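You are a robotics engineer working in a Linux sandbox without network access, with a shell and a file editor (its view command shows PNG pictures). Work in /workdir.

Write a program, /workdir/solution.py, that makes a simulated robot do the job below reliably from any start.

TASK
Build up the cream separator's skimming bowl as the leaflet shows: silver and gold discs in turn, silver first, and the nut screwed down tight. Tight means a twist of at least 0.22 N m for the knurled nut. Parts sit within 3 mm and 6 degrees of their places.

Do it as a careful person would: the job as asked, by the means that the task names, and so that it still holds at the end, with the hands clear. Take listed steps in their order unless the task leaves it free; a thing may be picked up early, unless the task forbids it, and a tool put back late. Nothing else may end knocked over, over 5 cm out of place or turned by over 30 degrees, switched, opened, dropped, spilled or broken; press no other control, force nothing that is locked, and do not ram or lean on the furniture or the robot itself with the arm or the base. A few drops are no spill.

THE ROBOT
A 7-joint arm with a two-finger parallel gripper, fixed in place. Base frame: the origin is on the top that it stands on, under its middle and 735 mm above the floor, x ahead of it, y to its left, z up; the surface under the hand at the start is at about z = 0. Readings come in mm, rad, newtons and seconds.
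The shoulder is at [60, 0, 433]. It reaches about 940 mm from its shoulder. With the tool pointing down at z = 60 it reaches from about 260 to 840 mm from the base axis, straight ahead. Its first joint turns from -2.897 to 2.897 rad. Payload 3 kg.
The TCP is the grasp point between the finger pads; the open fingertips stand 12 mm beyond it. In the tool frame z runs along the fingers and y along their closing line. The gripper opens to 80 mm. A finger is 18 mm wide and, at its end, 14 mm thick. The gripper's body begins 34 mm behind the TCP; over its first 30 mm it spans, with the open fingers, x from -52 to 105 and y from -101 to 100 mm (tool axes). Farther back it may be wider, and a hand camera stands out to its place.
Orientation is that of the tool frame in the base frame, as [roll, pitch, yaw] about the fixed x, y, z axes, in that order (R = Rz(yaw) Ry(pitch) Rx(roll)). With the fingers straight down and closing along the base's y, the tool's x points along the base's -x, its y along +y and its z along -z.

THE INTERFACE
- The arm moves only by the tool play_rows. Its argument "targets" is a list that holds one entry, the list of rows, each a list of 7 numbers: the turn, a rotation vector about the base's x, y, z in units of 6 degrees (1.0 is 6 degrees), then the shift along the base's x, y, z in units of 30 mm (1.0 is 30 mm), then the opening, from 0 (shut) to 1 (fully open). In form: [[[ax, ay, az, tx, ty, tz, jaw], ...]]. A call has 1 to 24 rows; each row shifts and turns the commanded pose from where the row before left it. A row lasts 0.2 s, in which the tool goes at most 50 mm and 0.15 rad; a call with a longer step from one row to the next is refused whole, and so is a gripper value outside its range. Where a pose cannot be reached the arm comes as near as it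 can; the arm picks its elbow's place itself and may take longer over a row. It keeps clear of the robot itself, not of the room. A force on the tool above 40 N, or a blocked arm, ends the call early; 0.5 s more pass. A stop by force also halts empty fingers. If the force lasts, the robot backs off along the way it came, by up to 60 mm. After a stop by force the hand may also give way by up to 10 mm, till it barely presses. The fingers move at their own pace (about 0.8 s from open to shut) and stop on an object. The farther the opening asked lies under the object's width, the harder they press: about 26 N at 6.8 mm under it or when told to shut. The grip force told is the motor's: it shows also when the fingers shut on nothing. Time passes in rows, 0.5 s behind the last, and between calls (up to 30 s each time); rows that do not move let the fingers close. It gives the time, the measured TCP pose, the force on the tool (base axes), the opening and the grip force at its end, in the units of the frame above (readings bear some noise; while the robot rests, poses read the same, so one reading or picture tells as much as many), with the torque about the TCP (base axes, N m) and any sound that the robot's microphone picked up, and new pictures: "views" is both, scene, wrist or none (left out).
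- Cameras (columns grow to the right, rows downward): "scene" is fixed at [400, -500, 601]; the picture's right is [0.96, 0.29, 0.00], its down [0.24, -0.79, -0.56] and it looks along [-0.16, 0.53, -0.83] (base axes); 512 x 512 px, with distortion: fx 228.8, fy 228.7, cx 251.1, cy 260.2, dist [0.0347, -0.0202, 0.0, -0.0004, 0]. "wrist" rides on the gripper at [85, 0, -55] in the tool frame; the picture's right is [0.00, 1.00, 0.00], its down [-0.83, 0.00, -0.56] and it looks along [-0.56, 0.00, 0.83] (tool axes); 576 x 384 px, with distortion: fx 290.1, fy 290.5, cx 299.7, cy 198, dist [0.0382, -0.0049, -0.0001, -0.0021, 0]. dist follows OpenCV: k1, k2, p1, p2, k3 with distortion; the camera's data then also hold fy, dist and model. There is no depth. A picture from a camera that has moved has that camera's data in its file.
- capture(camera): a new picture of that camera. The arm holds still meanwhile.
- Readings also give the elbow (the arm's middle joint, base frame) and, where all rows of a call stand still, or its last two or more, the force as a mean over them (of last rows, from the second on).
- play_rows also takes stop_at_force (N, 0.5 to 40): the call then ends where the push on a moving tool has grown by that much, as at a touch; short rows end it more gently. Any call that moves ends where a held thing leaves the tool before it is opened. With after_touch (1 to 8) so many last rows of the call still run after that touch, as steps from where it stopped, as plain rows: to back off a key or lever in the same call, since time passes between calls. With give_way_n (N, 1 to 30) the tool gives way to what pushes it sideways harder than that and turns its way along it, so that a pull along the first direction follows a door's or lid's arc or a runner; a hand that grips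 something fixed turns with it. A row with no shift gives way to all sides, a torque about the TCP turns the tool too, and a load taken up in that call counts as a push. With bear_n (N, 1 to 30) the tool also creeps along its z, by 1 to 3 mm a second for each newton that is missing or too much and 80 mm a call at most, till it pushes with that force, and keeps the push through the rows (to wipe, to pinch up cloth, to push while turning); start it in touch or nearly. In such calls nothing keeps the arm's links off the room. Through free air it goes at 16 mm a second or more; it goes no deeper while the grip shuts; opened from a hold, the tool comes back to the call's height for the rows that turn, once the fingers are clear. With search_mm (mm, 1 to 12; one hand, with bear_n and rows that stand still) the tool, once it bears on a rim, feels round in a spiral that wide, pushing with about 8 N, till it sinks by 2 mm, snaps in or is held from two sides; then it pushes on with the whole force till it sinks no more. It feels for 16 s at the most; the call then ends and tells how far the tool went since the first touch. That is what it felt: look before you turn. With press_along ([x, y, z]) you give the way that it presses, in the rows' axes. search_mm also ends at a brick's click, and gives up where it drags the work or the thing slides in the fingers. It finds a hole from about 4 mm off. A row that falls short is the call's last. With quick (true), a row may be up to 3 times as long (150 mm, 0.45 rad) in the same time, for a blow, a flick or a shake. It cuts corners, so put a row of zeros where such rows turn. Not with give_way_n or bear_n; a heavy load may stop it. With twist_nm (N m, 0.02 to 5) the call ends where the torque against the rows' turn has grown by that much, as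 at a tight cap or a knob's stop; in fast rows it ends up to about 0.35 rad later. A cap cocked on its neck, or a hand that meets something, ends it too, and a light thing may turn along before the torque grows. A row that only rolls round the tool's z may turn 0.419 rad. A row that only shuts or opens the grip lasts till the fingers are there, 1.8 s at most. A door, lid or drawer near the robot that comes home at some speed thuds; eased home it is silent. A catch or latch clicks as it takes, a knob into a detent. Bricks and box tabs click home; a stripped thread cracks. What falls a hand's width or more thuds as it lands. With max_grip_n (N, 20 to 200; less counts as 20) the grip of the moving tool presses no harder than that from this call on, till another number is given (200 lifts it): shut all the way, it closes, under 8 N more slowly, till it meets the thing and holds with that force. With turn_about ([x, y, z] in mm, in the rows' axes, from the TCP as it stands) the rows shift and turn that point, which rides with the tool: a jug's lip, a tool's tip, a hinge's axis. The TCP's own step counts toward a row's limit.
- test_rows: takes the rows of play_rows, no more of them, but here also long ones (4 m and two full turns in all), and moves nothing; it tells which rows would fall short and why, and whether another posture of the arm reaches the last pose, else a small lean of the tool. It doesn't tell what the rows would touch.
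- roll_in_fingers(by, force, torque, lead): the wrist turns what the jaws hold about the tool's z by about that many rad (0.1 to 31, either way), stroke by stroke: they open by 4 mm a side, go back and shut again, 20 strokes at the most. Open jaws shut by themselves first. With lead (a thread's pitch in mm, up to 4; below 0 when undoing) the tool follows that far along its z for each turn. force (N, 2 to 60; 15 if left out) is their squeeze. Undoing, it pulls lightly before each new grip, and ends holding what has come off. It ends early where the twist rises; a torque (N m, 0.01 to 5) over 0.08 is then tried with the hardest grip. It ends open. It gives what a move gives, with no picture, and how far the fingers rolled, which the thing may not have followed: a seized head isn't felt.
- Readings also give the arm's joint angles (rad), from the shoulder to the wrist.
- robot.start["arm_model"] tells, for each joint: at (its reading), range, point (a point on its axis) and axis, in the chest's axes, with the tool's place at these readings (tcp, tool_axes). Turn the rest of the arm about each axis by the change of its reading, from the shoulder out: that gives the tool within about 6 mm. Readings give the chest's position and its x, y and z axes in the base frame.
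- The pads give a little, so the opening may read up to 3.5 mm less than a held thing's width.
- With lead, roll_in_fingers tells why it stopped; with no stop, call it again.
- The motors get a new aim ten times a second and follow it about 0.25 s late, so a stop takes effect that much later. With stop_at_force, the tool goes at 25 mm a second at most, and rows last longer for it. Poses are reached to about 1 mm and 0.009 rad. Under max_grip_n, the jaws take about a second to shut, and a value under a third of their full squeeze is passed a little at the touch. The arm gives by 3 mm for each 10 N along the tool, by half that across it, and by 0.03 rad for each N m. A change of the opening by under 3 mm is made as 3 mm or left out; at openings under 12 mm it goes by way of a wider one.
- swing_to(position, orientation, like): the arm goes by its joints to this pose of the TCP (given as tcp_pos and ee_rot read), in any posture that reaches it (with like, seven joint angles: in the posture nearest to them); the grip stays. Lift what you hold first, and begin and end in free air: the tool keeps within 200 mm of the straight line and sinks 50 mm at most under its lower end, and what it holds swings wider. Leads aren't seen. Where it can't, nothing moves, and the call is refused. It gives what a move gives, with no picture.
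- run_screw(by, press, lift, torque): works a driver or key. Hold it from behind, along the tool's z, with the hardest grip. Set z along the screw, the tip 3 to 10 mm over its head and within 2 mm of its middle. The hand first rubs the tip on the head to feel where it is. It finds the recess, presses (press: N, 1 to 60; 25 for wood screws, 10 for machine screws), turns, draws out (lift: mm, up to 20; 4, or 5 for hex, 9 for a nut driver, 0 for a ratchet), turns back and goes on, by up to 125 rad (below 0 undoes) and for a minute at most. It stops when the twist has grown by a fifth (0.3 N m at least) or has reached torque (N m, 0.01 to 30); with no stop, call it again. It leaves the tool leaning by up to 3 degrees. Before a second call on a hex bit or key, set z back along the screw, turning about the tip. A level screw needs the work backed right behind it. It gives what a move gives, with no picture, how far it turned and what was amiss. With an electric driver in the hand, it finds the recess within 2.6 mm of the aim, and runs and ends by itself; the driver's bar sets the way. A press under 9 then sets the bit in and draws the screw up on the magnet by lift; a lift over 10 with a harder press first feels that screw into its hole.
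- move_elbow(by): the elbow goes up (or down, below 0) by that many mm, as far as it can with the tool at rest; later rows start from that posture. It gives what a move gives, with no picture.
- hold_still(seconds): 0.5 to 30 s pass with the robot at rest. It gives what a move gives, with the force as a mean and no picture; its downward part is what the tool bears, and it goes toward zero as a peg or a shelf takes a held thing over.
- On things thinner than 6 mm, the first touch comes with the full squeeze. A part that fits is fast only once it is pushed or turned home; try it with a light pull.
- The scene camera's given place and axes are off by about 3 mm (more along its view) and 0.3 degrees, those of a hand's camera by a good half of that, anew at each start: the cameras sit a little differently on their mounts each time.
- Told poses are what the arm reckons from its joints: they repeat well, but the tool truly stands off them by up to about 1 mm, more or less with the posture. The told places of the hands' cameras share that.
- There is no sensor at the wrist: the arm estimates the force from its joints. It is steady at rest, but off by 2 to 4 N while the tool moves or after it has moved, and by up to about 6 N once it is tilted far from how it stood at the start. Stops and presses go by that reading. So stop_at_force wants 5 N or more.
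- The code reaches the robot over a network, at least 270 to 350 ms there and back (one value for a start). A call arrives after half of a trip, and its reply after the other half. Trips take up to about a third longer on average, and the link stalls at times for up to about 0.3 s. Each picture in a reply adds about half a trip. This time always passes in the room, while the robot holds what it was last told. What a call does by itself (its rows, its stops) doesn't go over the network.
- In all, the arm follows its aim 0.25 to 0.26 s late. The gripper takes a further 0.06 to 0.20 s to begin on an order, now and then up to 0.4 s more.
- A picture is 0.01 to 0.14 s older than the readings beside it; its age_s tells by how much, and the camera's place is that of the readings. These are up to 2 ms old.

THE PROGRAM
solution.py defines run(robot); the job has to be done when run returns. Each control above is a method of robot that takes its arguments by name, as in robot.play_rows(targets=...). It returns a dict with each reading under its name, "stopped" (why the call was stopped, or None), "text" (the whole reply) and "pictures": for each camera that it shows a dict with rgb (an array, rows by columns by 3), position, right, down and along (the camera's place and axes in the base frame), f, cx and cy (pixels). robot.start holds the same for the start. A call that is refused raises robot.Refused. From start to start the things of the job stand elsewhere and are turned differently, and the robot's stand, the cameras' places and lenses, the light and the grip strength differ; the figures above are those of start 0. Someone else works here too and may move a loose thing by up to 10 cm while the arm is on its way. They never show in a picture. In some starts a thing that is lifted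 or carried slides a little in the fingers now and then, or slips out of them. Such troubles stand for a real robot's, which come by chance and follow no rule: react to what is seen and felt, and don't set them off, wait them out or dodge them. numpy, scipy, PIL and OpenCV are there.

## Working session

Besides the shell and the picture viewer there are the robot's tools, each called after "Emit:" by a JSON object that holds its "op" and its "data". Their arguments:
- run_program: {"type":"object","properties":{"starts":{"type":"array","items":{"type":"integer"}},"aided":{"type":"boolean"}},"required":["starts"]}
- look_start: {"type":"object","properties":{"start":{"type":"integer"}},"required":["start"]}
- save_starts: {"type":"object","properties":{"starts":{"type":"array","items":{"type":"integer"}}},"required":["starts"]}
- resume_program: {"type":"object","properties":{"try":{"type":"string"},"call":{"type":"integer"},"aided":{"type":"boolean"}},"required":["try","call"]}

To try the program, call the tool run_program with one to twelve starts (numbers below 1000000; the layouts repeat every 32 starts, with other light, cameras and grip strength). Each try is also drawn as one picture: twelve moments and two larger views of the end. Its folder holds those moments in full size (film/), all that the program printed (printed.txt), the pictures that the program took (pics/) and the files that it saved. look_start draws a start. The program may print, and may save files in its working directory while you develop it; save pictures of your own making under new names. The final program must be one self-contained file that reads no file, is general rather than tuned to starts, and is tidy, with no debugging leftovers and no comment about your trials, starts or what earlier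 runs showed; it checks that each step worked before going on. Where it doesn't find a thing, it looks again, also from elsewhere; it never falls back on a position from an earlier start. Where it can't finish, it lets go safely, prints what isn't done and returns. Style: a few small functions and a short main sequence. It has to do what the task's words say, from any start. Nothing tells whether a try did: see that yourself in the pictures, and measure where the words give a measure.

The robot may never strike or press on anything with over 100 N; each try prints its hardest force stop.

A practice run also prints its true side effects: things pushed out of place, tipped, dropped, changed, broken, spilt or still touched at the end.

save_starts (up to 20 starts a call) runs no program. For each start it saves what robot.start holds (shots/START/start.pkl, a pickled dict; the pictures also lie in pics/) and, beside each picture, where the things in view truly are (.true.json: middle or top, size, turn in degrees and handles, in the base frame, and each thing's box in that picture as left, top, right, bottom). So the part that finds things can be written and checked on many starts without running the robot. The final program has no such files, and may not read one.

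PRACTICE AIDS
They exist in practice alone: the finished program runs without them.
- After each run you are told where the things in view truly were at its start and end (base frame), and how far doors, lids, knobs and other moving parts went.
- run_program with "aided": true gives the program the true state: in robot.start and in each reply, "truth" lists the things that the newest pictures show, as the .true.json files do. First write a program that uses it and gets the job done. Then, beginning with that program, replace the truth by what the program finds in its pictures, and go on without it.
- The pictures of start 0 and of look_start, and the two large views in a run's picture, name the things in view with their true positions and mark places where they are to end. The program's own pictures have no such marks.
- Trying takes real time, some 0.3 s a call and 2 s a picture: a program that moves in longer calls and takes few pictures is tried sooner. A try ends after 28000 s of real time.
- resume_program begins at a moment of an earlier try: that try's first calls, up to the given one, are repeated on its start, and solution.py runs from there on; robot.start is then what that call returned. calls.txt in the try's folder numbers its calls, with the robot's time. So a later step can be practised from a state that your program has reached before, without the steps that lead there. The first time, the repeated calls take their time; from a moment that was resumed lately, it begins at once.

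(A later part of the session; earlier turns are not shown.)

```bash
cd /workdir; python dev/dn.py 047 all | cut -c1-210; grep -h "LEVEL" runs/047_start235/log.txt | tail -3 | cut -c1-200;  grep -h "LEVEL" runs/047_start237/log.txt | tail -3 | cut -c1-200; grep "FALLEN\|WAY\|TAKEN\|PUT" runs/047_start234/log.txt | sed -n 40,56p | cut -c1-200
```

```text
== 047_start234 Stopped: a silver disc is not to be found, or cannot be stood up
  88 dist (204,337,37) r145 t14 F105/0.11 A12/0.59 >0 => ok 163 s
  275 silv L126.0 L126.2 => ok 34 s
  333 gold (178,373,10) r118 t180 L126.0 L126.4 L126.2 F180/0.86 >62 F180/0.85 >62 => ok 232 s
  591 silv (226,482,111) r4 t58 L137.8! L126.2 L126.3 F180/0.82 >55 => ok 179 s
  793 gold (-37,521,10) r269 t0 (230,480,112) r1 t50 L134.8! L137.9! L137.5! => ok 31 s
  850 silv L134.1! L137.8! L137.9! F180/0.78 >55 F180/0.79 >55 F180/0.79 >55 F180/0.79 >55 F180/0.80 >55 F180/0.78 >55 F1 => FAIL 6615 s
== 047_start235 Stopped: a gold disc is not to be found, or cannot be stood up
  106 dist (230,508,18) r103 t105 F105/0.58 A36/0.31 >0 T! F105/0.56 A12/0.33 >0 T! F105/0.57 A36/0.32 >0 T! F105/0.55 A36/0.31 >0 T! F105/0.56  => ok 491 s
  622 silv (327,481,111) r3 t59 L136.8! L126.6 L125.6 F180/0.82 >180 F180/0.82 >55 => ok 210 s
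  855 gold L126.6 L126.1 => ok 32 s
  912 silv (194,571,10) r163 t180 (109,624,10) r263 t0 L126.2 L126.5 F180/0.81 >55 => ok 161 s
  1095 gold (331,481,111) r2 t54 L137.1! L137.9! L136.0! F180/0.00 A24/0.23 => FAIL 278 s
== 047_start236 The bowl is built up and its nut is tight.
  85 dist (371,576,32) r151 t0  => ok 43 s
  153 silv (450,445,10) r121 t180 L126.7 L126.5 L126.2 F180/0.81 >55 => ok 168 s
  346 gold L126.4 L126.5 => ok 33 s
  404 silv (327,426,111) r5 t59 (67,507,10) r274 t0 L137.0! L135.2! L136.5! F180/0.81 >55 => ok 162 s
  591 gold (325,433,111) r5 t60 L126.1 L125.8 F180/0.82 >55 => ok 167 s
  782 silv (115,529,10) r236 t180 (62,503,10) r277 t0 L126.0 L126.7 F180/0.79 >180 F180/0.81 >55 => ok 215 s
  1022 gold (79,348,10) r264 t0 (330,427,112) r4 t54 L133.5! L136.6! L136.9! F180/0.79 >180 F180/0.84 >55 slip! F180/0.84 >55 => ok 274 s
  1324 silv (461,437,10) r131 t0 L126.4 L126.2 L126.1 >0 slip! F180/0.71 >55 => ok 231 s
  1580 gold (333,433,111) r4 t59 L136.9! L126.5 L126.4 F180/0.83 >55 => ok 159 s
  1763 top (263,559,16) r145 t0  => ok 36 s
  1979 nut (133,676,16) r315 t90 F90/0.00 A12/0.10 F90/0.77 >0 slip! F180/0.79 >90 slip! F180/0.78 >90 => ok 242 s
== 047_start237 Stopped: a gold disc is not to be found, or cannot be stood up
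  88 dist (253,488,18) r111 t105 F105/0.61 A36/0.40 >15 => ok 144 s
  257 silv L126.5 L126.7 F180/0.81 >55 => ok 169 s
  451 gold (280,380,111) r1 t50 L134.9! L137.9! L137.6! F180/0.07 A12/0.12 => FAIL 297 s
1107 LEVEL at [329.9, 481.8, 137.1] F[1.0, 2.1, 1.2] w25.8 stopped in row 4: the force on the tool changed by as much as was asked 
1113 LEVEL at [329.7, 480.2, 137.9] F[1.2, 1.4, 0.5] w25.8 stopped in row 8: the force on the tool changed by as much as was asked 
1121 LEVEL at [330.5, 481.1, 136.0] F[1.9, 2.1, 2.2] w25.8 stopped in row 4: the force on the tool changed by as much as was asked 
463 LEVEL at [278.9, 380.2, 134.9] F[-2.3, -1.0, 1.1] w25.6 stopped in row 5: the force on the tool changed by as much as was asked 
470 LEVEL at [279.6, 380.5, 137.9] F[-2.7, -0.6, 1.7] w25.6 stopped in row 8: the force on the tool changed by as much as was asked 
477 LEVEL at [279.3, 380.7, 137.6] F[0.7, -2.7, 1.8] w25.6 stopped in row 8: the force on the tool changed by as much as was asked 
1279 PUT at [225.1, 374.2, 27.4] F[1.8, 2.0, 3.4] w57.7   [224.76 374.45 26.35]
1303 FALLEN silver disc [219.6 375.2 20.0] 180 0 0.79 (silver disc (221.00 375.00 10.00) 180 (0.00 21.00))
1303 WAY silver disc 180 -> 55 tilts -37.50 87.50 slant 0.00 [30.89 327.23 0.0]
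1321 TAKEN at [224.4, 374.0, 27.2] F[-0.3, 1.5, 2.4] w57.7   [224.3 373.94 26.35]
1342 PUT at [224.6, 373.9, 27.2] F[2.9, 3.8, 2.3] w57.7   [224.3 373.94 26.35]
1367 FALLEN silver disc [219.7 374.3 20.0] 180 0 0.79 (silver disc (221.00 374.00 10.00) 180 (0.00 21.00))
1367 WAY silver disc 180 -> 55 tilts -37.50 87.50 slant 0.00 [30.89 327.23 0.0]
1384 TAKEN at [224.2, 372.3, 26.7] F[2.0, 2.8, 3.0] w57.7   [224.2 372.44 26.35]
1407 PUT at [223.9, 372.6, 27.3] F[1.7, 1.7, 1.4] w57.7   [224.2 372.44 26.35]
1431 FALLEN silver disc [219.1 373.4 20.0] 180 0 0.79 None
1431 WAY silver disc 180 -> 55 tilts -37.50 87.50 slant 0.00 [30.89 327.23 0.0]
1449 TAKEN at [223.5, 372.2, 27.5] F[1.4, 1.8, 0.7] w57.7   [223.8 372.14 26.35]
1471 PUT at [223.8, 372.3, 27.5] F[2.6, 0.7, 2.7] w57.7   [223.8 372.14 26.35]
1495 FALLEN silver disc [218.5 372.8 20.0] 180 0 0.80 (silver disc (220.00 373.00 10.00) 180 (0.00 21.00))
1495 WAY silver disc 180 -> 55 tilts -37.50 87.50 slant 0.00 [30.89 327.23 0.0]
1513 TAKEN at [223.5, 372.0, 27.4] F[3.1, 2.1, 0.8] w57.7   [223.2 371.54 26.35]
1534 PUT at [224.1, 371.4, 27.4] F[1.6, 2.4, 2.3] w57.7 stopped in row 6: the force on the tool changed by as much as was asked  [223.2 371.54 26.35]
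```

```bash
cd /workdir && ls src bak keep dev && cat build.sh && diff -r src bak/src_046; wc -l src/*
```

```text
bak:
src_017
src_021
src_026
src_033
src_034
src_036
src_041
src_046
src_final1

dev:
arm0.py
common.py
dn.py
dr.py
ev.sh
feas.py
ih.sh
kin.py
layouts.py
look.py
mk_res.py
near.py
rebench.py
sub.py
t_219.py
t_27.py
t_ask.py
t_board.py
t_cal.py
t_cand.py
t_cock.py
t_col.py
t_col2.py
t_ev.py
t_fall.py
t_far.py
t_feas.py
t_first.py
t_fp.py
t_h.py
t_hold.py
t_lay.py
t_lf.py
t_lie.py
t_prof.py
t_ring.py
t_ring2.py
t_row.py
t_seat.py
t_ud.py
t_way.py
t_way2.py
t_wood.py
x1.py
x_board.py
x_cock.py
x_disc.py
x_drop.py
x_drops.py
x_near.py
x_ref.py
x_res.py
x_tab.py
x_tip.py
x_topple.py
x_torque.py
x_trim.py
x_way.py

keep:
028_start8
final1.py

src:
a_head.py
b_vision.py
c_arm.py
d_bench.py
e_task.py
z_dev.py
#!/bin/bash
# usage: build.sh [final]
cd /workdir
if [ "$1" = final ]; then cat src/[a-e]_*.py | grep -v '# dev$' > solution.py; else cat src/[a-e]_*.py src/z_dev.py $2 > solution.py; fi
python -m py_compile solution.py && wc -l solution.py
diff -r src/e_task.py bak/src_046/e_task.py
246,256d245
< def level(bench, tip, opening=26):
<     """Presses lightly on all sides of a post's tip, so that a disc that hangs cocked on it slides down."""
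<     arm = bench.arm
<     arm.grip(opening)
<     for turn in (120, 180, 240):
<         if plan := bench.reach(tip, [(0, 0, 2)], opening, 44, azimuth(arm, tip) + turn):
<             arm.ease_to(plan.tcp)
<             log('LEVEL', arm.reply)  # dev
<             arm.rise_to(tip[2] + 46)
< 
< 
431,432d419
<             if not brought and kind in (*DISCS, TOP_DISC):
<                 level(bench, bench.bowl + SPINDLE_TOP * UP)
   78 src/a_head.py
  217 src/b_vision.py
  152 src/c_arm.py
  207 src/d_bench.py
  479 src/e_task.py
   33 src/z_dev.py
 1166 total
```

```bash
cd /workdir && cat src/a_head.py src/b_vision.py
```

```text
"""Builds up the cream separator's skimming bowl and screws its nut down tight.

Lengths are in mm and places in the base frame. Every part is round and shows the
cameras a flat ring on its top, by which it is found, told apart and measured.

The robot maps the bench, then carries part after part onto the spindle and looks
at each on its seat. What is moved or slips is found again, and stood up if it has
fallen over. Last, the nut is rolled down till it resists with the twist asked for.
"""
from collections import Counter
from contextlib import suppress
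from dataclasses import dataclass, replace
from itertools import product

import cv2
import numpy as np
from scipy.ndimage import gaussian_filter1d, maximum_filter
from scipy.spatial.transform import Rotation as Rot


@dataclass(frozen=True)
class Kind:
    """The shape of a part, and the ways to hold it."""
    name: str
    colour: str
    ring: tuple         # inner and outer radius of the ring on top
    profile: tuple      # (radius, height) from the foot up
    width: float = 0    # where the fingers hold it
    grips: tuple = ()   # (tilt of the hand, axis ahead of the TCP, TCP above the foot)
    handle: tuple = ()  # width and height of the place to take it by when it has fallen over
    falls: tuple = ()   # leans at which it stays lying
    rights: tuple = ()  # leans from which it rocks back onto its foot

    @property
    def height(self):
        return self.profile[-1][1]

    @property
    def opening(self):
        return self.width + 15


def neck_grips(height):
    """From straight above if there is room, else with the hand tilted."""
    return ((0, 0, height),) + tuple((tilt, 0, height + 2.5) for tilt in (15, -15, 30, 45, 52.5))


DISC_GRIPS = ((45, 5, 5), (37.5, 8, 4), (37.5, 9, 7), (30, 14, 5),  # on a peg
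              (45, 1.5, 14), (52.5, 3.5, 13.5))                     # on the table
DISTRIBUTOR = Kind("distributor", "white", (8.1, 10.1), ((27, 0), (15, 20), (10.8, 20), (10.8, 64)),
                   21.6, neck_grips(60), (21.6, 40), (105,), (15, 35))
SILVER = Kind("silver disc", "white", (11.3, 15.5), ((29.3, 0), (23, 9), (15.5, 20)),
              57.3, DISC_GRIPS, (57.3, 0), (180,), (55, 62))
GOLD = replace(SILVER, name="gold disc", colour="yellow")
TOP_DISC = Kind("top disc", "red", (11.3, 15.5), ((29.3, 0), (15.5, 20), (15.5, 32.5)),
                29.1, neck_grips(34.5), (57.3, 0), (115, 180), (30, 42))
HOOD = Kind("hood", "white", (8.3, 20.2), ((35.5, 0), (35.5, 33), (24, 60), (20.2, 62), (20.2, 76)),
            40.5, neck_grips(74), (71, 18), (90, 114, 180), (15, 27))
NUT = Kind("nut", "yellow", (6.0, 16.5), ((11, 0), (11, 5.5), (16.7, 5.5), (16.7, 17)),
           32.7, neck_grips(15), (32.7, 7), (90, 180), (10, 25))
GASKET = Kind("gasket", "rubber", (30.9, 35.7), ((35.7, 32),))

# The leaflet's order, with the height at which each part's foot comes to rest.
STACK = [(DISTRIBUTOR, 32), *(((SILVER, GOLD)[i % 2], 35 + 3.85 * i) for i in range(8)),
         (TOP_DISC, 66), (HOOD, 32), (NUT, 119)]
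DISCS = SILVER, GOLD
SPINDLE_TOP, BOWL_RIM, NUT_SEAT = 124, 36, 108
PITCH, TWIST = 1.75, 0.3    # of the nut; 0.22 N m counts as tight
BOARD_DISTANCE, BOARD_TOP, PEG_SEAT = 250, 12, 26
UP = np.array([0.0, 0.0, 1.0])


class Trouble(Exception):
    """A step could not be done."""


class Slipped(Exception):
    """The part has left the fingers."""


# ---------------------------------------------------------------- seeing

TABLE, BLUE, WOOD, PAPER, OTHER = 1, 2, 3, 4, 5
RING_STEP = 1.25    # of the grids on which rings are sought


def direction(degrees):
    """Level unit vectors."""
    angle = np.radians(degrees)
    return np.stack([np.cos(angle), np.sin(angle), np.zeros_like(angle)], -1)


def plane_grid(centre, half, step):
    """Points of a level square round `centre`."""
    offsets = np.arange(-half, half + step / 2, step)
    x, y = np.meshgrid(offsets, offsets)
    return np.stack([x, y, 0 * x], -1) + centre


def balanced(rgb):
    """The picture with its exposure and colour cast evened out on the green table."""
    r, g, b = np.moveaxis(rgb, -1, 0)
    green = rgb[(g > 1.22 * r) & (b > 0.95 * r) & (b < 1.15 * g) & (g > 25)]
    return rgb * np.float32([68, 102, 88] / np.median(green, 0)) if len(green) > 2000 else rgb


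class View:
    """A picture that tells what it shows at points of the room."""

    def __init__(self, picture, mount_error=np.zeros(6)):
        self.picture, self.rgb = picture, balanced(picture["rgb"].astype(np.float32))
        told = np.array([picture[key] for key in ("right", "down", "along")], float)
        self.position = picture["position"] + mount_error[:3] @ told
        self.axes = Rot.from_rotvec(mount_error[3:] @ told).apply(told)
        r, g, b = np.moveaxis(cv2.blur(self.rgb, (2, 2), anchor=(0, 0)) + 3, -1, 0)
        tests = {BLUE: (b > 1.3 * g) & (b > 1.6 * r), TABLE: (g > 1.25 * r) & (g > b),
                 WOOD: (r > 1.08 * g) & (g > 1.17 * b) & (b > 0.62 * g), PAPER: (r > 95) & (np.abs(r - b) < 0.25 * r)}
        self.labels = np.select(list(tests.values()), list(tests), OTHER).astype(np.uint8)

    def to_camera(self, points):
        return (points - self.position) @ self.axes.T

    def to_room(self, points):
        return points @ self.axes + self.position

    def pixels(self, points):
        camera = self.picture
        x, y, depth = np.moveaxis(self.to_camera(points), -1, 0)
        x, y = x / np.maximum(depth, 1), y / np.maximum(depth, 1)
        k1, k2, p1, p2, k3 = camera["dist"]
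        r2 = x * x + y * y
        gain = 1 + r2 * (k1 + r2 * (k2 + r2 * k3))
        u = camera["f"] * (x * gain + 2 * p1 * x * y + p2 * (r2 + 2 * x * x)) + camera["cx"]
        v = camera["fy"] * (y * gain + 2 * p2 * x * y + p1 * (r2 + 2 * y * y)) + camera["cy"]
        return np.float32(np.where((depth < 10) | (r2 > 3), -9, [u, v]))

    def colours(self, points):
        """Colours at a table of points, NaN outside the picture."""
        return cv2.remap(self.rgb, *self.pixels(points), cv2.INTER_LINEAR, borderValue=(np.nan,) * 3)

    def surfaces(self, points):
        """Surface labels at a table of points, 0 outside the picture."""
        return cv2.remap(self.labels, *self.pixels(points), cv2.INTER_NEAREST)


def shade(rgb, colour):
    """How strongly a colour shows, as one value."""
    r, g, b = np.moveaxis(rgb, -1, 0)
    if colour == "white":
        return np.minimum(r, b)
    return rgb @ np.float32({"yellow": (0.5, 0.5, -0.6), "red": (1, 0, 0), "rubber": (2, -2, 0)}[colour])


def has_colour(rgb, colour):
    r, g, b = np.moveaxis(rgb + 5, -1, 0)
    red = (g < 0.88 * r) & (b > 0.75 * g)
    return red if colour in ("red", "rubber") else ~red & (r > 0.75 * g) & ((b < 0.75 * g) == (colour == "yellow"))


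@dataclass
class Ring:
    centre: np.ndarray  # at the height that was assumed
    seen: float         # share of its two edges that was found
    swell: float        # how much larger than expected it looks
    alike: bool         # right in colour and size

    def is_seen(self, share=0.7):
        return self.alike and self.seen > share

    def misfit(self, swell=0.15):
        return ((self.swell - swell) / 0.25) ** 2 - 8 * self.seen


def fit_ring(view, kind, guess):
    """Fits the two edges of a level ring that lies within a few mm of the guess."""
    centre, spokes, slide = np.array(guess, float), direction(np.arange(0, 360, 7.5)), np.arange(-3.5, 3.51, 0.1)
    pixel = np.linalg.norm(centre - view.position) / view.picture["f"]
    design = np.c_[np.tile(spokes[:, :2], (2, 1)), np.repeat(np.eye(2), len(spokes), 0)]
    play = 0.15 + 0.3 * pixel + np.repeat([0, 0.5 if kind in (HOOD, NUT) else 0], len(spokes))
    for reach in (3, 2, 1.5):
        points = centre + spokes[:, None] * np.add.outer(kind.ring, slide)[:, None, :, None]
        values = shade(view.colours(points.reshape(-1, len(slide), 3)), kind.colour)
        slope = np.nan_to_num(gaussian_filter1d(values, 5 * pixel, axis=1, order=1, mode="nearest")) * 10 * pixel
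        slope[len(spokes):] *= -1
        slope[:, np.abs(slide) > reach] = -99
        edge = slide[slope.argmax(1)]
        sharp = (slope.max(1) > 3) & (np.abs(edge) < reach - 0.15)
        miss = np.zeros(len(edge))
        for _ in range(8):
            weighted = design.T * sharp / (play * (1 + miss ** 2)) ** 2
            fit = np.linalg.solve(weighted @ design + np.eye(4), weighted @ edge)
            miss = (edge - design @ fit) / play
        centre[:2] += fit[:2]
    coloured = has_colour(view.colours(centre + spokes[None] * np.mean(kind.ring)), kind.colour).mean() > 0.5
    sized = abs(fit[2:].mean()) < 0.4 + 0.03 * kind.ring[1] and np.abs(fit[2:]).max() < 1.35
    seen = (sharp & (np.abs(miss) < 1)).reshape(2, -1).mean(1)
    return Ring(centre, seen.mean(), np.average(fit[2:], weights=seen ** 2 + 1e-6), coloured and sized)


def follow_ring(view, kind, guess, rises, swell=0.15):
    """The ring, though partly hidden, that lies at the guess or has moved from there by one of the rises."""
    def misfit(ring):
        return ring.misfit(swell) + np.sum(((ring.centre - guess) / [1.2, 1.2, 10]) ** 2)

    rings = [fit_ring(view, kind, guess + rise * UP) for rise in rises]
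    return min((ring for ring in rings if ring.is_seen(0.2)), key=misfit, default=None)


def ring_contrast(view, kind, grid, step=RING_STEP):
    """For each point of a flat grid, how much a ring of that kind round it stands out."""
    values = np.nan_to_num(shade(view.colours(grid), kind.colour))
    radius = np.linalg.norm(plane_grid(0, step * int((kind.ring[1] + 4) / step), step), axis=-1)
    ring = np.clip(np.minimum(radius - kind.ring[0], kind.ring[1] - radius) / step + 0.5, 0, 1)
    bands = np.abs(radius - kind.ring[0] + 2) < 1.5, np.abs(radius - kind.ring[1] - 2) < 1.5
    return np.minimum(*(cv2.filter2D(values, -1, ring / ring.sum() - band / band.sum()) for band in bands))


def find_rings(view, kind, middle, half, share=0.7):
    """The rings of that kind in a level square, of which that share is seen; the best first."""
    grid = plane_grid(middle, half, RING_STEP)
    score = ring_contrast(view, kind, grid)
    peaks = (score == maximum_filter(score, 9)) & (score > 5)
    rings = [fit_ring(view, kind, guess) for guess in grid[peaks][np.argsort(-score[peaks])[:25]]]
    return sorted((ring for ring in rings if ring.is_seen(share)), key=Ring.misfit)


def fit_mount(views, centres):
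    """The bowl's place and the hand camera's error (shift, turn) that explain where the gasket was seen."""
    doubt = np.array([1.7, 1.7, 2.5, 0.003, 0.003, 0.003, 0.7])     # shift, turn, the gasket's height
    rows, values = [np.c_[np.zeros((7, 2)), np.diag(1 / doubt)]], [np.zeros(7)]
    for view, centre in zip(views, centres):
        ray = centre - view.position
        effects = np.vstack([view.axes, np.cross(view.axes, ray), UP])
        noise = 0.1 + np.linalg.norm(ray) / 1500
        rows.append(np.c_[np.eye(2), -np.c_[np.eye(2), -ray[:2] / ray[2]] @ effects.T] / noise)
        values.append(centre[:2] / noise)
    fit = np.linalg.lstsq(np.vstack(rows), np.concatenate(values), rcond=None)[0]
    log('calibrated', len(views), fit[:5], np.degrees(fit[5:8]), fit[8], 'rms', (np.vstack(rows) @ fit - np.concatenate(values))[7:].std())  # dev
    return fit[:2], fit[2:8]


def match(views, pattern, poses):
    """The pose (x, y, degrees) at which the views agree best with rows of (along, across, z, surface)."""
    along, across, z, surface = np.array(pattern, float).T[..., None]
    for spread in (8, 3, 0):
        x, y, turn = np.array(poses).T[..., None]
        points = np.stack([x, y, 0 * x], -1) + along * direction(turn) + across * direction(turn - 90) + z * UP
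        labels = np.array([view.surfaces(points) for view in views])
        score = (2.0 * (labels == surface.T) - (labels > 0)).mean(2).sum(0)
        best = poses[score.argmax()]
        poses = best + np.random.default_rng(0).normal(size=(1000, 3)) * [spread, spread, spread / 4]
    return best, score.max()


def find_row(views):
    """The bowl's blue holder and the way in which a wooden board lies on either side of it."""
    grid = plane_grid([200, 0, 15], 800, 12)
    blue = cv2.blur(np.float32(np.any([view.surfaces(grid) == BLUE for view in views], 0)), (9, 9))
    middles = grid[blue > 0.15][:, :2]
    pattern = [(a, c, 15, BLUE) for a in (-50, -42, 42, 50) for c in (-36, -24, 24, 36)]
    pattern += [(s * BOARD_DISTANCE + a, c, BOARD_TOP, WOOD)
                for s in (-1, 1) for d in (-62, -30, 30, 62) for a, c in ((d, 0), (0, d))]
    pattern += [(s * a, c, 0, TABLE) for s in (-1, 1) for a, c in ((85, 0), (0, 65), (250, 90), (250, -90))]
    fits = [match(views, pattern, [(x, y, turn) for x, y in middles[i:i + 500] for turn in range(0, 180, 4)])
            for i in range(0, len(middles), 500)]
    return max(fits, key=lambda fit: fit[1], default=(None, 0))


def find_leaflet(views, bowl, row_turn):
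    """The middle of the leaflet's lower edge, and its turn; it faces the row."""
    pattern = [(a, s * d, max(s * d, 0) * 2, PAPER if s > 0 else TABLE)
               for a in range(-200, 201, 40) for s in (-1, 1) for d in (3, 12)]
    pattern += [(e * (210 - s * d), z / 2, z, PAPER if s > 0 else TABLE)
                for e in (-1, 1) for z in (15, 60, 105, 150) for s in (-1, 1) for d in (4, 18)]
    poses = [(*(bowl + a * direction(turn) + c * direction(turn - 90))[:2], turn + skew)
             for turn in (row_turn, row_turn + 180) for a in range(-200, 201, 16)
             for c in range(90, 271, 9) for skew in range(-16, 17, 4)]
    return match(views, pattern, poses)


def find_wall(views, bowl, outward):
    """How far from the bowl the table is seen to reach on the leaflet's side."""
    reach, along = np.meshgrid(np.arange(250, 700, 5), np.arange(-650, 651, 10))
    points = bowl + reach[..., None] * outward + along[..., None] * np.cross(UP, outward)
    table = np.max([(view.surfaces(points) == TABLE).mean(0) for view in views], 0)
    return reach[0, np.argmax(np.r_[table[1:], 0] < 0.04)]


def find_tin(views, bowl):
    """The middle of the blue tin that stands apart from the work, if it is seen."""
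    grid = plane_grid(bowl + 50 * UP, 800, 10)
    labels = np.array([view.surfaces(grid) for view in views])
    blue = (labels == BLUE).any(0) & ~(labels == TABLE).any(0) & (np.linalg.norm(grid - bowl, axis=-1) > 450)
    density = cv2.blur(np.float32(blue), (9, 9))
    return grid.reshape(-1, 3)[density.argmax()] if density.max() > 0.3 else None
```

```bash
cd /workdir && cat src/c_arm.py src/d_bench.py
```

```text
# ---------------------------------------------------------------- the arm

def orientation(heading, tilt):
    """Tool axes with the hand camera on the side `heading`, raised by `tilt` (degrees)."""
    angles = np.stack(np.broadcast_arrays(heading, -np.asarray(tilt), 180.0), -1)
    return Rot.from_euler("ZYX", angles, degrees=True).as_matrix()


class Kinematics:
    """The arm's geometry; every method takes a whole batch of postures or poses."""

    # Balls that cover the forearm: from the wrist along the 5th and the 6th joint's axis, and radius.
    FOREARM = np.array([(0, 0, 66), (0, 40, 62), (0, 80, 60), (-60, 85, 45), (-120, 70, 45), (-180, 40, 55),
                        (-240, 0, 68), (-320, 0, 75), (-385, 0, 75)], float)

    def __init__(self, start):
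        model, chest = start["arm_model"], np.array(start["chest position"])
        self.home, self.limits = np.array(model["at"]), np.array(model["range"])
        self.points, self.tcp = np.array(model["point"]) + chest, np.array(model["tcp"]) + chest
        self.axes = np.array(model["axis"]) / np.linalg.norm(model["axis"], axis=1, keepdims=True)
        self.tool = Rot.from_matrix(np.array(model["tool_axes"]).T).as_matrix()
        self.base = self.points[0] * [1, 1, 0]

    def forward(self, joints):
        """TCP, tool axes, and the point and axis of every joint."""
        turn, shift, points, axes = np.tile(np.eye(3), (len(joints), 1, 1)), np.zeros((len(joints), 3)), [], []
        for point, axis, angle in zip(self.points, self.axes, (joints - self.home).T):
            points.append(turn @ point + shift)
            axes.append(turn @ axis)
            turn = turn @ Rot.from_rotvec(angle[:, None] * axis).as_matrix()
            shift = points[-1] - turn @ point
        return turn @ self.tcp + shift, turn @ self.tool, np.stack(points, 1), np.stack(axes, 1)

    def balls(self, joints, outline):
        """Centres and radii of the balls that cover the hand and the forearm."""
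        tcp, tool, points, axes = self.forward(joints)
        hand = tcp[:, None] + outline[:, :3] @ tool.transpose(0, 2, 1)
        forearm = points[:, 5:6] + self.FOREARM[:, :2] @ axes[:, 4:6]
        return np.concatenate([hand, forearm], 1), np.r_[outline[:, 3], self.FOREARM[:, 2]]

    def inverse(self, tcp, tool, joints=None):
        """Elbow-up postures, and how far each is from the joints' limits (-1: out of reach)."""
        if joints is None:
            wrist = tcp - 200 * tool[:, :, 2] - self.base
            joints = np.tile([0, 0.4, 0, 1.9, 0, 0.8, 0], (len(tcp), 1))
            joints[:, 0] = np.arctan2(wrist[:, 1], wrist[:, 0])
            roll, middle = joints[:, 0] - np.arctan2(-tool[:, 0, 1], tool[:, 1, 1]), self.limits[6].mean()
            joints[:, 6] = (roll - middle + np.pi) % (2 * np.pi) + middle - np.pi
        for _ in range(30):
            at, tool_at, points, axes = self.forward(joints)
            error = np.hstack([(tcp - at) / 300, Rot.from_matrix(tool @ tool_at.transpose(0, 2, 1)).as_rotvec()])
            jacobian = np.concatenate([np.cross(axes, at[:, None] - points) / 300, axes], 2)
            jacobian[:, 2] = 0
            damped = jacobian @ jacobian.transpose(0, 2, 1) + 1e-4 * np.eye(7)
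            step = np.linalg.solve(damped, jacobian @ error[..., None])[..., 0]
            step *= np.minimum(1, 0.35 / (np.abs(step).max(1, keepdims=True) + 1e-9))
            joints = np.clip(joints + step, *self.limits.T)
            joints[:, 3] = np.maximum(joints[:, 3], 0.5)
        spare = np.minimum(joints - self.limits[:, 0], self.limits[:, 1] - joints).min(1)
        return joints, np.where(np.linalg.norm(error, axis=1) < 1e-3, spare, -1.0)


class Arm:
    """Sends orders to the robot, and keeps its latest readings and the pose that it aims at."""

    def __init__(self, robot):
        self.robot, self.model = robot, Kinematics(robot.start)
        self.opening, self.mount_error, self.held = 80, np.zeros(6), None
        self.note(robot.start)

    def note(self, reply, aim=None):
        """Takes in a reply and tells whether the call ran to its end."""
        self.reply, self.tcp, self.joints = reply, np.array(reply["tcp_pos"]), np.array(reply["joint angles"])
        self.tool, self.width = Rot.from_euler("xyz", reply["ee_rot"]).as_matrix(), reply["grip_width"]
        reached = aim and not reply["stopped"] and np.linalg.norm(aim[0] - self.tcp) < 4
        self.aim = aim if reached else (self.tcp, self.tool)
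        log_reply(self, aim)  # dev
        if self.held and self.width < self.held.width - 8:
            kind, self.held = self.held.kind, None
            log('SLIPPED', kind.name, reply)  # dev
            self.grip(kind.opening)
            raise Slipped
        return not reply["stopped"]

    def move(self, tcp, tool=None, step=30, **options):
        """Goes in a straight line, and tells whether it got there."""
        start, turn = self.aim[0], Rot.from_matrix(np.eye(3) if tool is None else tool @ self.aim[1].T)
        count = int(np.ceil(max(1, np.linalg.norm(tcp - start) / step, turn.magnitude() / 0.12)))
        row = np.r_[turn.as_rotvec(degrees=True) / 6 / count, (tcp - start) / 30 / count, self.opening / 80].tolist()
        for first in range(0, count, 24):
            rows = [row] * min(24, count - first)
            share = len(rows) / count
            aim = self.aim[0] + share * (tcp - start), (turn ** share).as_matrix() @ self.aim[1]
            if not self.note(self.robot.play_rows(targets=[rows], **options), aim):
                return False
        return True

    def rise_to(self, z):
        if z > self.tcp[2] + 2:
            self.move(np.r_[self.aim[0][:2], z], step=15)

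    def ease_to(self, tcp):
        """Goes down slowly, the last bit very slowly, stops at a light touch and tells whether it is there."""
        way = self.aim[0] - tcp
        if way[2] < 10 or self.move(tcp + way * 8 / way[2], step=5, stop_at_force=8):
            self.move(tcp, step=1.4, stop_at_force=8)
        return self.tcp[2] < tcp[2] + 3

    def feel_in(self):
        """Bears down lightly and circles till the held part finds its way on."""
        rows = [[0] * 6 + [self.opening / 80]] * 3
        self.note(self.robot.play_rows(targets=[rows], bear_n=8, search_mm=4, press_along=[0, 0, -1]))

    def grip(self, opening):
        if opening != self.opening:
            self.opening = opening
            self.move(self.aim[0])

    def screw(self, twist, pitch):
        """Rolls what is between the fingers for a while, and tells whether it has come to resist with that twist."""
        self.note(self.robot.roll_in_fingers(by=31, force=15, torque=twist, lead=pitch))
        self.opening = self.width
        return "rose to the torque" in (self.reply["stopped"] or "")

    def swing(self, joints):
        """Goes to a posture, by halves if the whole way is refused, and tells whether it got there."""
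        tcp, tool = (value[0] for value in self.model.forward(joints[None])[:2])
        angles = Rot.from_matrix(tool).as_euler("xyz")
        try:
            reply = self.robot.swing_to(position=tcp.tolist(), orientation=angles.tolist(), like=joints.tolist())
        except self.robot.Refused:
            log('REFUSED', tcp, joints, 'from', self.joints)  # dev
            is_far = np.abs(joints - self.joints).max() > 1.5
            return is_far and self.swing((self.joints + joints) / 2) and self.swing(joints)
        return self.note(reply, (tcp, tool))

    def look(self):
        self.move(self.aim[0], views="wrist")
        return View(self.reply["pictures"]["wrist"], self.mount_error)

    def outline(self, opening=None):
        """Balls (x, y, z, radius) in tool axes that cover the hand, the wrist and what is held."""
        half = (max(self.width, self.opening) if opening is None else opening) / 2
        balls = [(x, s * (half + 7), z, 7) for s in (-1, 1) for x in (-3, 3) for z in (6, -2)]
        balls += [(0, s * (half + y), z, 11) for s in (-1, 1) for y, z in ((12, -14), (17, -28))]
        balls += [(x, y, -44, 10) for x in (-11, 11) for y in range(-91, 92, 14)]
        balls += [(0, y, -72, 26) for y in range(-78, 79, 26)]
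        balls += [(-43, y, z, 11) for y in (-7, 7) for z in (-54, -75)] + [(88, 0, -66, 22), (55, 0, -88, 12)]
        balls += [(0, 0, -115, 45), (0, 0, -160, 52), (0, 0, -205, 58), (0, 0, -245, 52)]
        return np.array(balls + (self.held.outline() if self.held and opening is None else []), float)


# ---------------------------------------------------------------- the bench

HEADINGS = np.arange(0, 360, 7.5)
HOVER, CLEAR = 95, 170      # how far above a part the hand comes down from; a height that clears the bowl
LOOK_CLOSE = (0, 0, CLEAR), (15, -20, CLEAR)    # given like grips
LOOK_DOWN = (25, 54, 300), (10, 50, 310), (40, 50, 290), (55, 110, 270)


def apart(a, b):
    """Level distance between places."""
    return np.linalg.norm(np.asarray(a)[..., :2] - b[:2], axis=-1)


@dataclass(eq=False)
class Part:
    """An upright part, placed by the middle of its ring."""
    kind: Kind
    top: np.ndarray

    @property
    def foot(self):
        return self.top - self.kind.height * UP

    def cylinders(self):
        """Upright cylinders (x, y, radius, top) that cover it."""
        x, y, foot = self.foot
        return [(x, y, radius, foot + z) for (radius, _), (_, z) in zip(self.kind.profile, self.kind.profile[1:])]


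@dataclass
class Held:
    """What is in the fingers."""
    kind: Kind
    grip: tuple
    width: float
    origin: np.ndarray = None   # where its foot stood
    top: np.ndarray = None      # middle of its ring, in camera axes
    ring: Ring = None           # as the camera saw it in the shut fingers, in camera axes

    def outline(self):
        tilt, ahead, height = self.grip
        spokes = direction(np.arange(0, 360, 36.0))
        rims = [(radius - 7) * spokes + [ahead, 0, z - height] for radius, z in self.kind.profile]
        return [(*point, 7) for point in np.vstack(rims) @ orientation(0, tilt)]


@dataclass
class Plan:
    """A pose of the hand at a part."""
    cost: float
    grip: tuple
    tcp: np.ndarray
    tool: np.ndarray
    above: np.ndarray   # posture from which the hand goes straight down to the pose


def block(middle, turn, half_length, half_width, low, high):
    """An upright block as rows (outward normal, offset)."""
    normals = np.vstack([direction(turn + np.array([0.0, 180, 90, 270])), UP, -UP])
    return np.c_[normals, normals @ [*middle[:2], 0] + [half_length, half_length, half_width, half_width, high, -low]]


def depth_outside(points, planes):
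    return (points @ planes[:, :3].T - planes[:, 3]).max(-1)


class Bench:
    """Where everything stands, and how the arm gets about between it."""

    def __init__(self, arm, views, todo):
        self.arm, self.parts, self.todo = arm, [], todo
        self.posts = [(*arm.model.base[:2], 80, 520), (-170, 172, 30, 1200)]    # the robot's column and mast
        self.dead_ends, self.misses = [], []    # postures that did not work, places where a pick failed
        self.map_fixtures(views)

    def map_fixtures(self, views):
        """Notes the holder, the boards, the leaflet, the wall behind it and the tin."""
        (x, y, self.turn), _ = find_row(views)
        self.bowl, row = np.array([x, y, 0]), direction(self.turn)
        outward = np.cross(row, UP) * np.sign(np.cross(row, UP) @ (self.map_leaflet(views) - self.bowl))
        wall = np.array([[*-outward, -(outward @ self.bowl + find_wall(views, self.bowl, outward) - 30)]])
        self.boards = [block(self.bowl + side * BOARD_DISTANCE * row, self.turn, 76, 76, -1, 7) for side in (-1, 1)]
        holder = block(self.bowl, self.turn, 66, 50, 0, 8), block(self.bowl, self.turn, 46, 46, 0, 22)
        robot_plate = block([-30, 42], 0, 176, 175, 65, 100)
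        self.solids = [wall, robot_plate, *holder, *self.boards]
        tin = find_tin(views, self.bowl)
        if tin is not None:
            self.solids.append(block(tin, self.turn, 80, 80, 0, 140))
        log('fixtures', self.bowl, self.turn, self.leaflet_pose, wall, tin)  # dev

    def map_leaflet(self, views):
        """Notes the room that the leaflet takes up, and gives the middle of its lower edge."""
        (x, y, turn), _ = find_leaflet(views, self.bowl, self.turn)
        self.leaflet_pose = x, y, turn; log('leaflet', x, y, turn)  # dev
        edge, face = np.array([x, y, 0]), 0.89 * direction(turn + 90) + 0.45 * UP
        self.leaflet = np.vstack([block(edge + 96 * direction(turn - 90), turn, 212, 98, 0, 268), [*face, face @ edge]])
        return edge

    def ground(self, point):
        """The height of the board or the table under a point."""
        return BOARD_TOP * any(depth_outside(point * [1, 1, 0], board) < 0 for board in self.boards)

    def may_stand(self, point, foot):
        """Whether a part seen there may be taken for standing with its foot at that height."""
        misses = sum(apart(point, place) < 8 for place in self.misses)
        return (self.ground(point) > 0) == (foot > 0) and apart(point, self.bowl) > 45 and misses < 2

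    def is_on_spindle(self, point):
        return apart(point, self.bowl) < 4

    def is_known(self, point):
        return any(apart(point, place) < 25 for place in [self.bowl] + [part.top for part in self.parts])

    def is_drawing(self, view, point):
        return depth_outside(np.linspace(view.position, point, 100), self.leaflet).min() < 0

    def obstacles(self):
        """Upright cylinders (x, y, radius, top) round the robot, the pegs, the bowl and the parts."""
        posts = self.posts + [(*self.bowl[:2], 41, BOWL_RIM), (*self.bowl[:2], 11, SPINDLE_TOP)]
        return np.array(posts + [cylinder for part in self.parts for cylinder in part.cylinders()])

    def clearance(self, points, posts):
        """How far points are from all that stands on the table."""
        side = np.linalg.norm(points[..., None, :2] - posts[:, :2], axis=-1) - posts[:, 2]
        over = points[..., None, 2] - posts[:, 3]
        gap = np.where((side > 0) & (over > 0), np.hypot(side, over), np.maximum(side, over)).min(-1)
        return np.min([gap] + [depth_outside(points, planes) for planes in (self.leaflet, *self.solids)], 0)

    def gaps(self, joints, outline, posts):
        """How near the arm comes to anything, for each posture."""
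        centres, radii = self.arm.model.balls(joints, outline)
        return (np.minimum(self.clearance(centres, posts), centres[..., 2] + 6) - radii).min(1)

    def free_spots(self):
        """A few roomy places round the bowl, those in easy reach first."""
        spots, chosen = np.vstack([self.bowl + radius * direction(HEADINGS) for radius in (140, 170, 200, 250)]), []
        room = np.min([self.clearance(spots + z * UP, self.obstacles()) for z in (0, 80)], 0)
        for i in np.argsort(np.abs(apart(spots, self.arm.model.base) - 520) / 10 - np.minimum(room, 100)):
            if room[i] > 55 and all(apart(spots[i], other) > 100 for other in chosen):
                chosen.append(spots[i])
        return chosen[:4]

    def plan(self, foot, grips, opening=80, lift=0, wish=None, axes=np.eye(3)):
        """The best way to bring the hand down to a part with that foot and those axes.
        Earlier grips, the wished heading and level fingers count for more."""
        heading, choice = (a.ravel() for a in np.meshgrid(HEADINGS, np.arange(len(grips))))
        tilt, ahead, height = np.array(grips, float)[choice].T
        tcp = foot + (height[:, None] * UP - ahead[:, None] * direction(heading)) @ axes.T
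        tool = axes @ orientation(heading, tilt)
        slant = tool[:, 2, 1]
        low, spare = self.arm.model.inverse(tcp, tool)
        high, spare_above = self.arm.model.inverse(tcp + lift * (UP - slant[:, None] * tool[:, :, 1]), tool, low)
        spare, outline, posts = np.minimum(spare, spare_above), self.arm.outline(opening), self.obstacles()
        posts = posts[apart(posts, foot) > 15] if lift else posts
        gap = np.min([self.gaps(joints, outline, posts) for joints in (low, (low + high) / 2, high)], 0)
        cost = (0.4 * choice + (choice > 0) + 6 * np.abs(slant) - np.minimum(gap, 16) / 5 - 5 * np.minimum(spare, 0.3)
                - np.minimum(np.minimum(low, high)[:, 5], 0.4) + 0.1 * np.abs(high - self.arm.joints).sum(1))
        if wish is not None:
            cost += np.abs((heading - wish + 180) % 360 - 180) / 20
        for joints in self.dead_ends:
            cost += 3 * (np.abs(high - joints).max(1) < 0.25)
        cost[(spare < 0.02) | (gap < 2.5) | (np.abs(slant) > 0.65)] = np.inf
        best = cost.argmin()
        log('plan', foot, grips[choice[best]], 'h', heading[best], 'gap', gap[best], 'spare', spare[best], 'n', np.isfinite(cost).sum())  # dev
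        return Plan(cost[best], grips[choice[best]], tcp[best], tool[best], high[best]) if cost[best] < np.inf else None

    def is_free(self, start, goal, outline, posts, margin):
        joints = np.linspace(start, goal, int(np.abs(goal - start).max() / 0.03) + 3)
        z = self.arm.model.forward(joints)[0][:, 2]
        return z.min() > min(z[0], z[-1]) - 40 and self.gaps(joints, outline, posts).min() > margin

    def route(self, goal):
        """Postures that lead to the goal without touching anything, by as small a detour as will do."""
        start, outline, posts, random = self.arm.joints, self.arm.outline(), self.obstacles(), np.random.default_rng(0)
        margin = min(14, self.gaps(np.array([start, goal]), outline, posts).min() - 3)
        limits = self.arm.model.limits + [0.05, -0.05]
        for size in np.linspace(0, 0.8, 600):
            count = random.integers(1, 3) if size else int(abs(goal[0] - start[0]) / 1.1)
            shares = np.sort(random.random(count)) if size else (np.arange(count) + 1) / (count + 1)
            detour = size * random.normal(size=7) * [0.3, 1, 0, 1, 0.3, 0.7, 0]
            stops = [np.clip(start + share * (goal - start) + detour, *limits.T) for share in shares]
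            legs = zip([start] + stops, stops + [goal])
            if all(abs(b[0] - a[0]) < 1.3 and self.is_free(a, b, outline, posts, margin) for a, b in legs):
                log('route', len(stops), 'size', size, 'margin', margin) if size or margin < 8 else 0  # dev
                return stops + [goal]
        log('NO ROUTE', start, goal, margin)  # dev
        return []

    def travel(self, plan):
        """Goes to the pose above a plan's; where that fails, later plans keep away from it."""
        route = self.route(plan.above)
        arrived = bool(route) and all(self.arm.swing(joints) for joints in route)
        if not arrived:
            self.dead_ends.append(plan.above)
        return arrived

    def reach(self, *where, **how):
        """Plans and travels, by another plan if need be."""
        for _ in range(4):
            plan = self.plan(*where, **how)
            if not plan or self.travel(plan):
                return plan

    def look_at(self, point, grips=LOOK_DOWN, wish=None):
        return self.reach(point * [1, 1, 0], grips, wish=wish) and self.arm.look()
```

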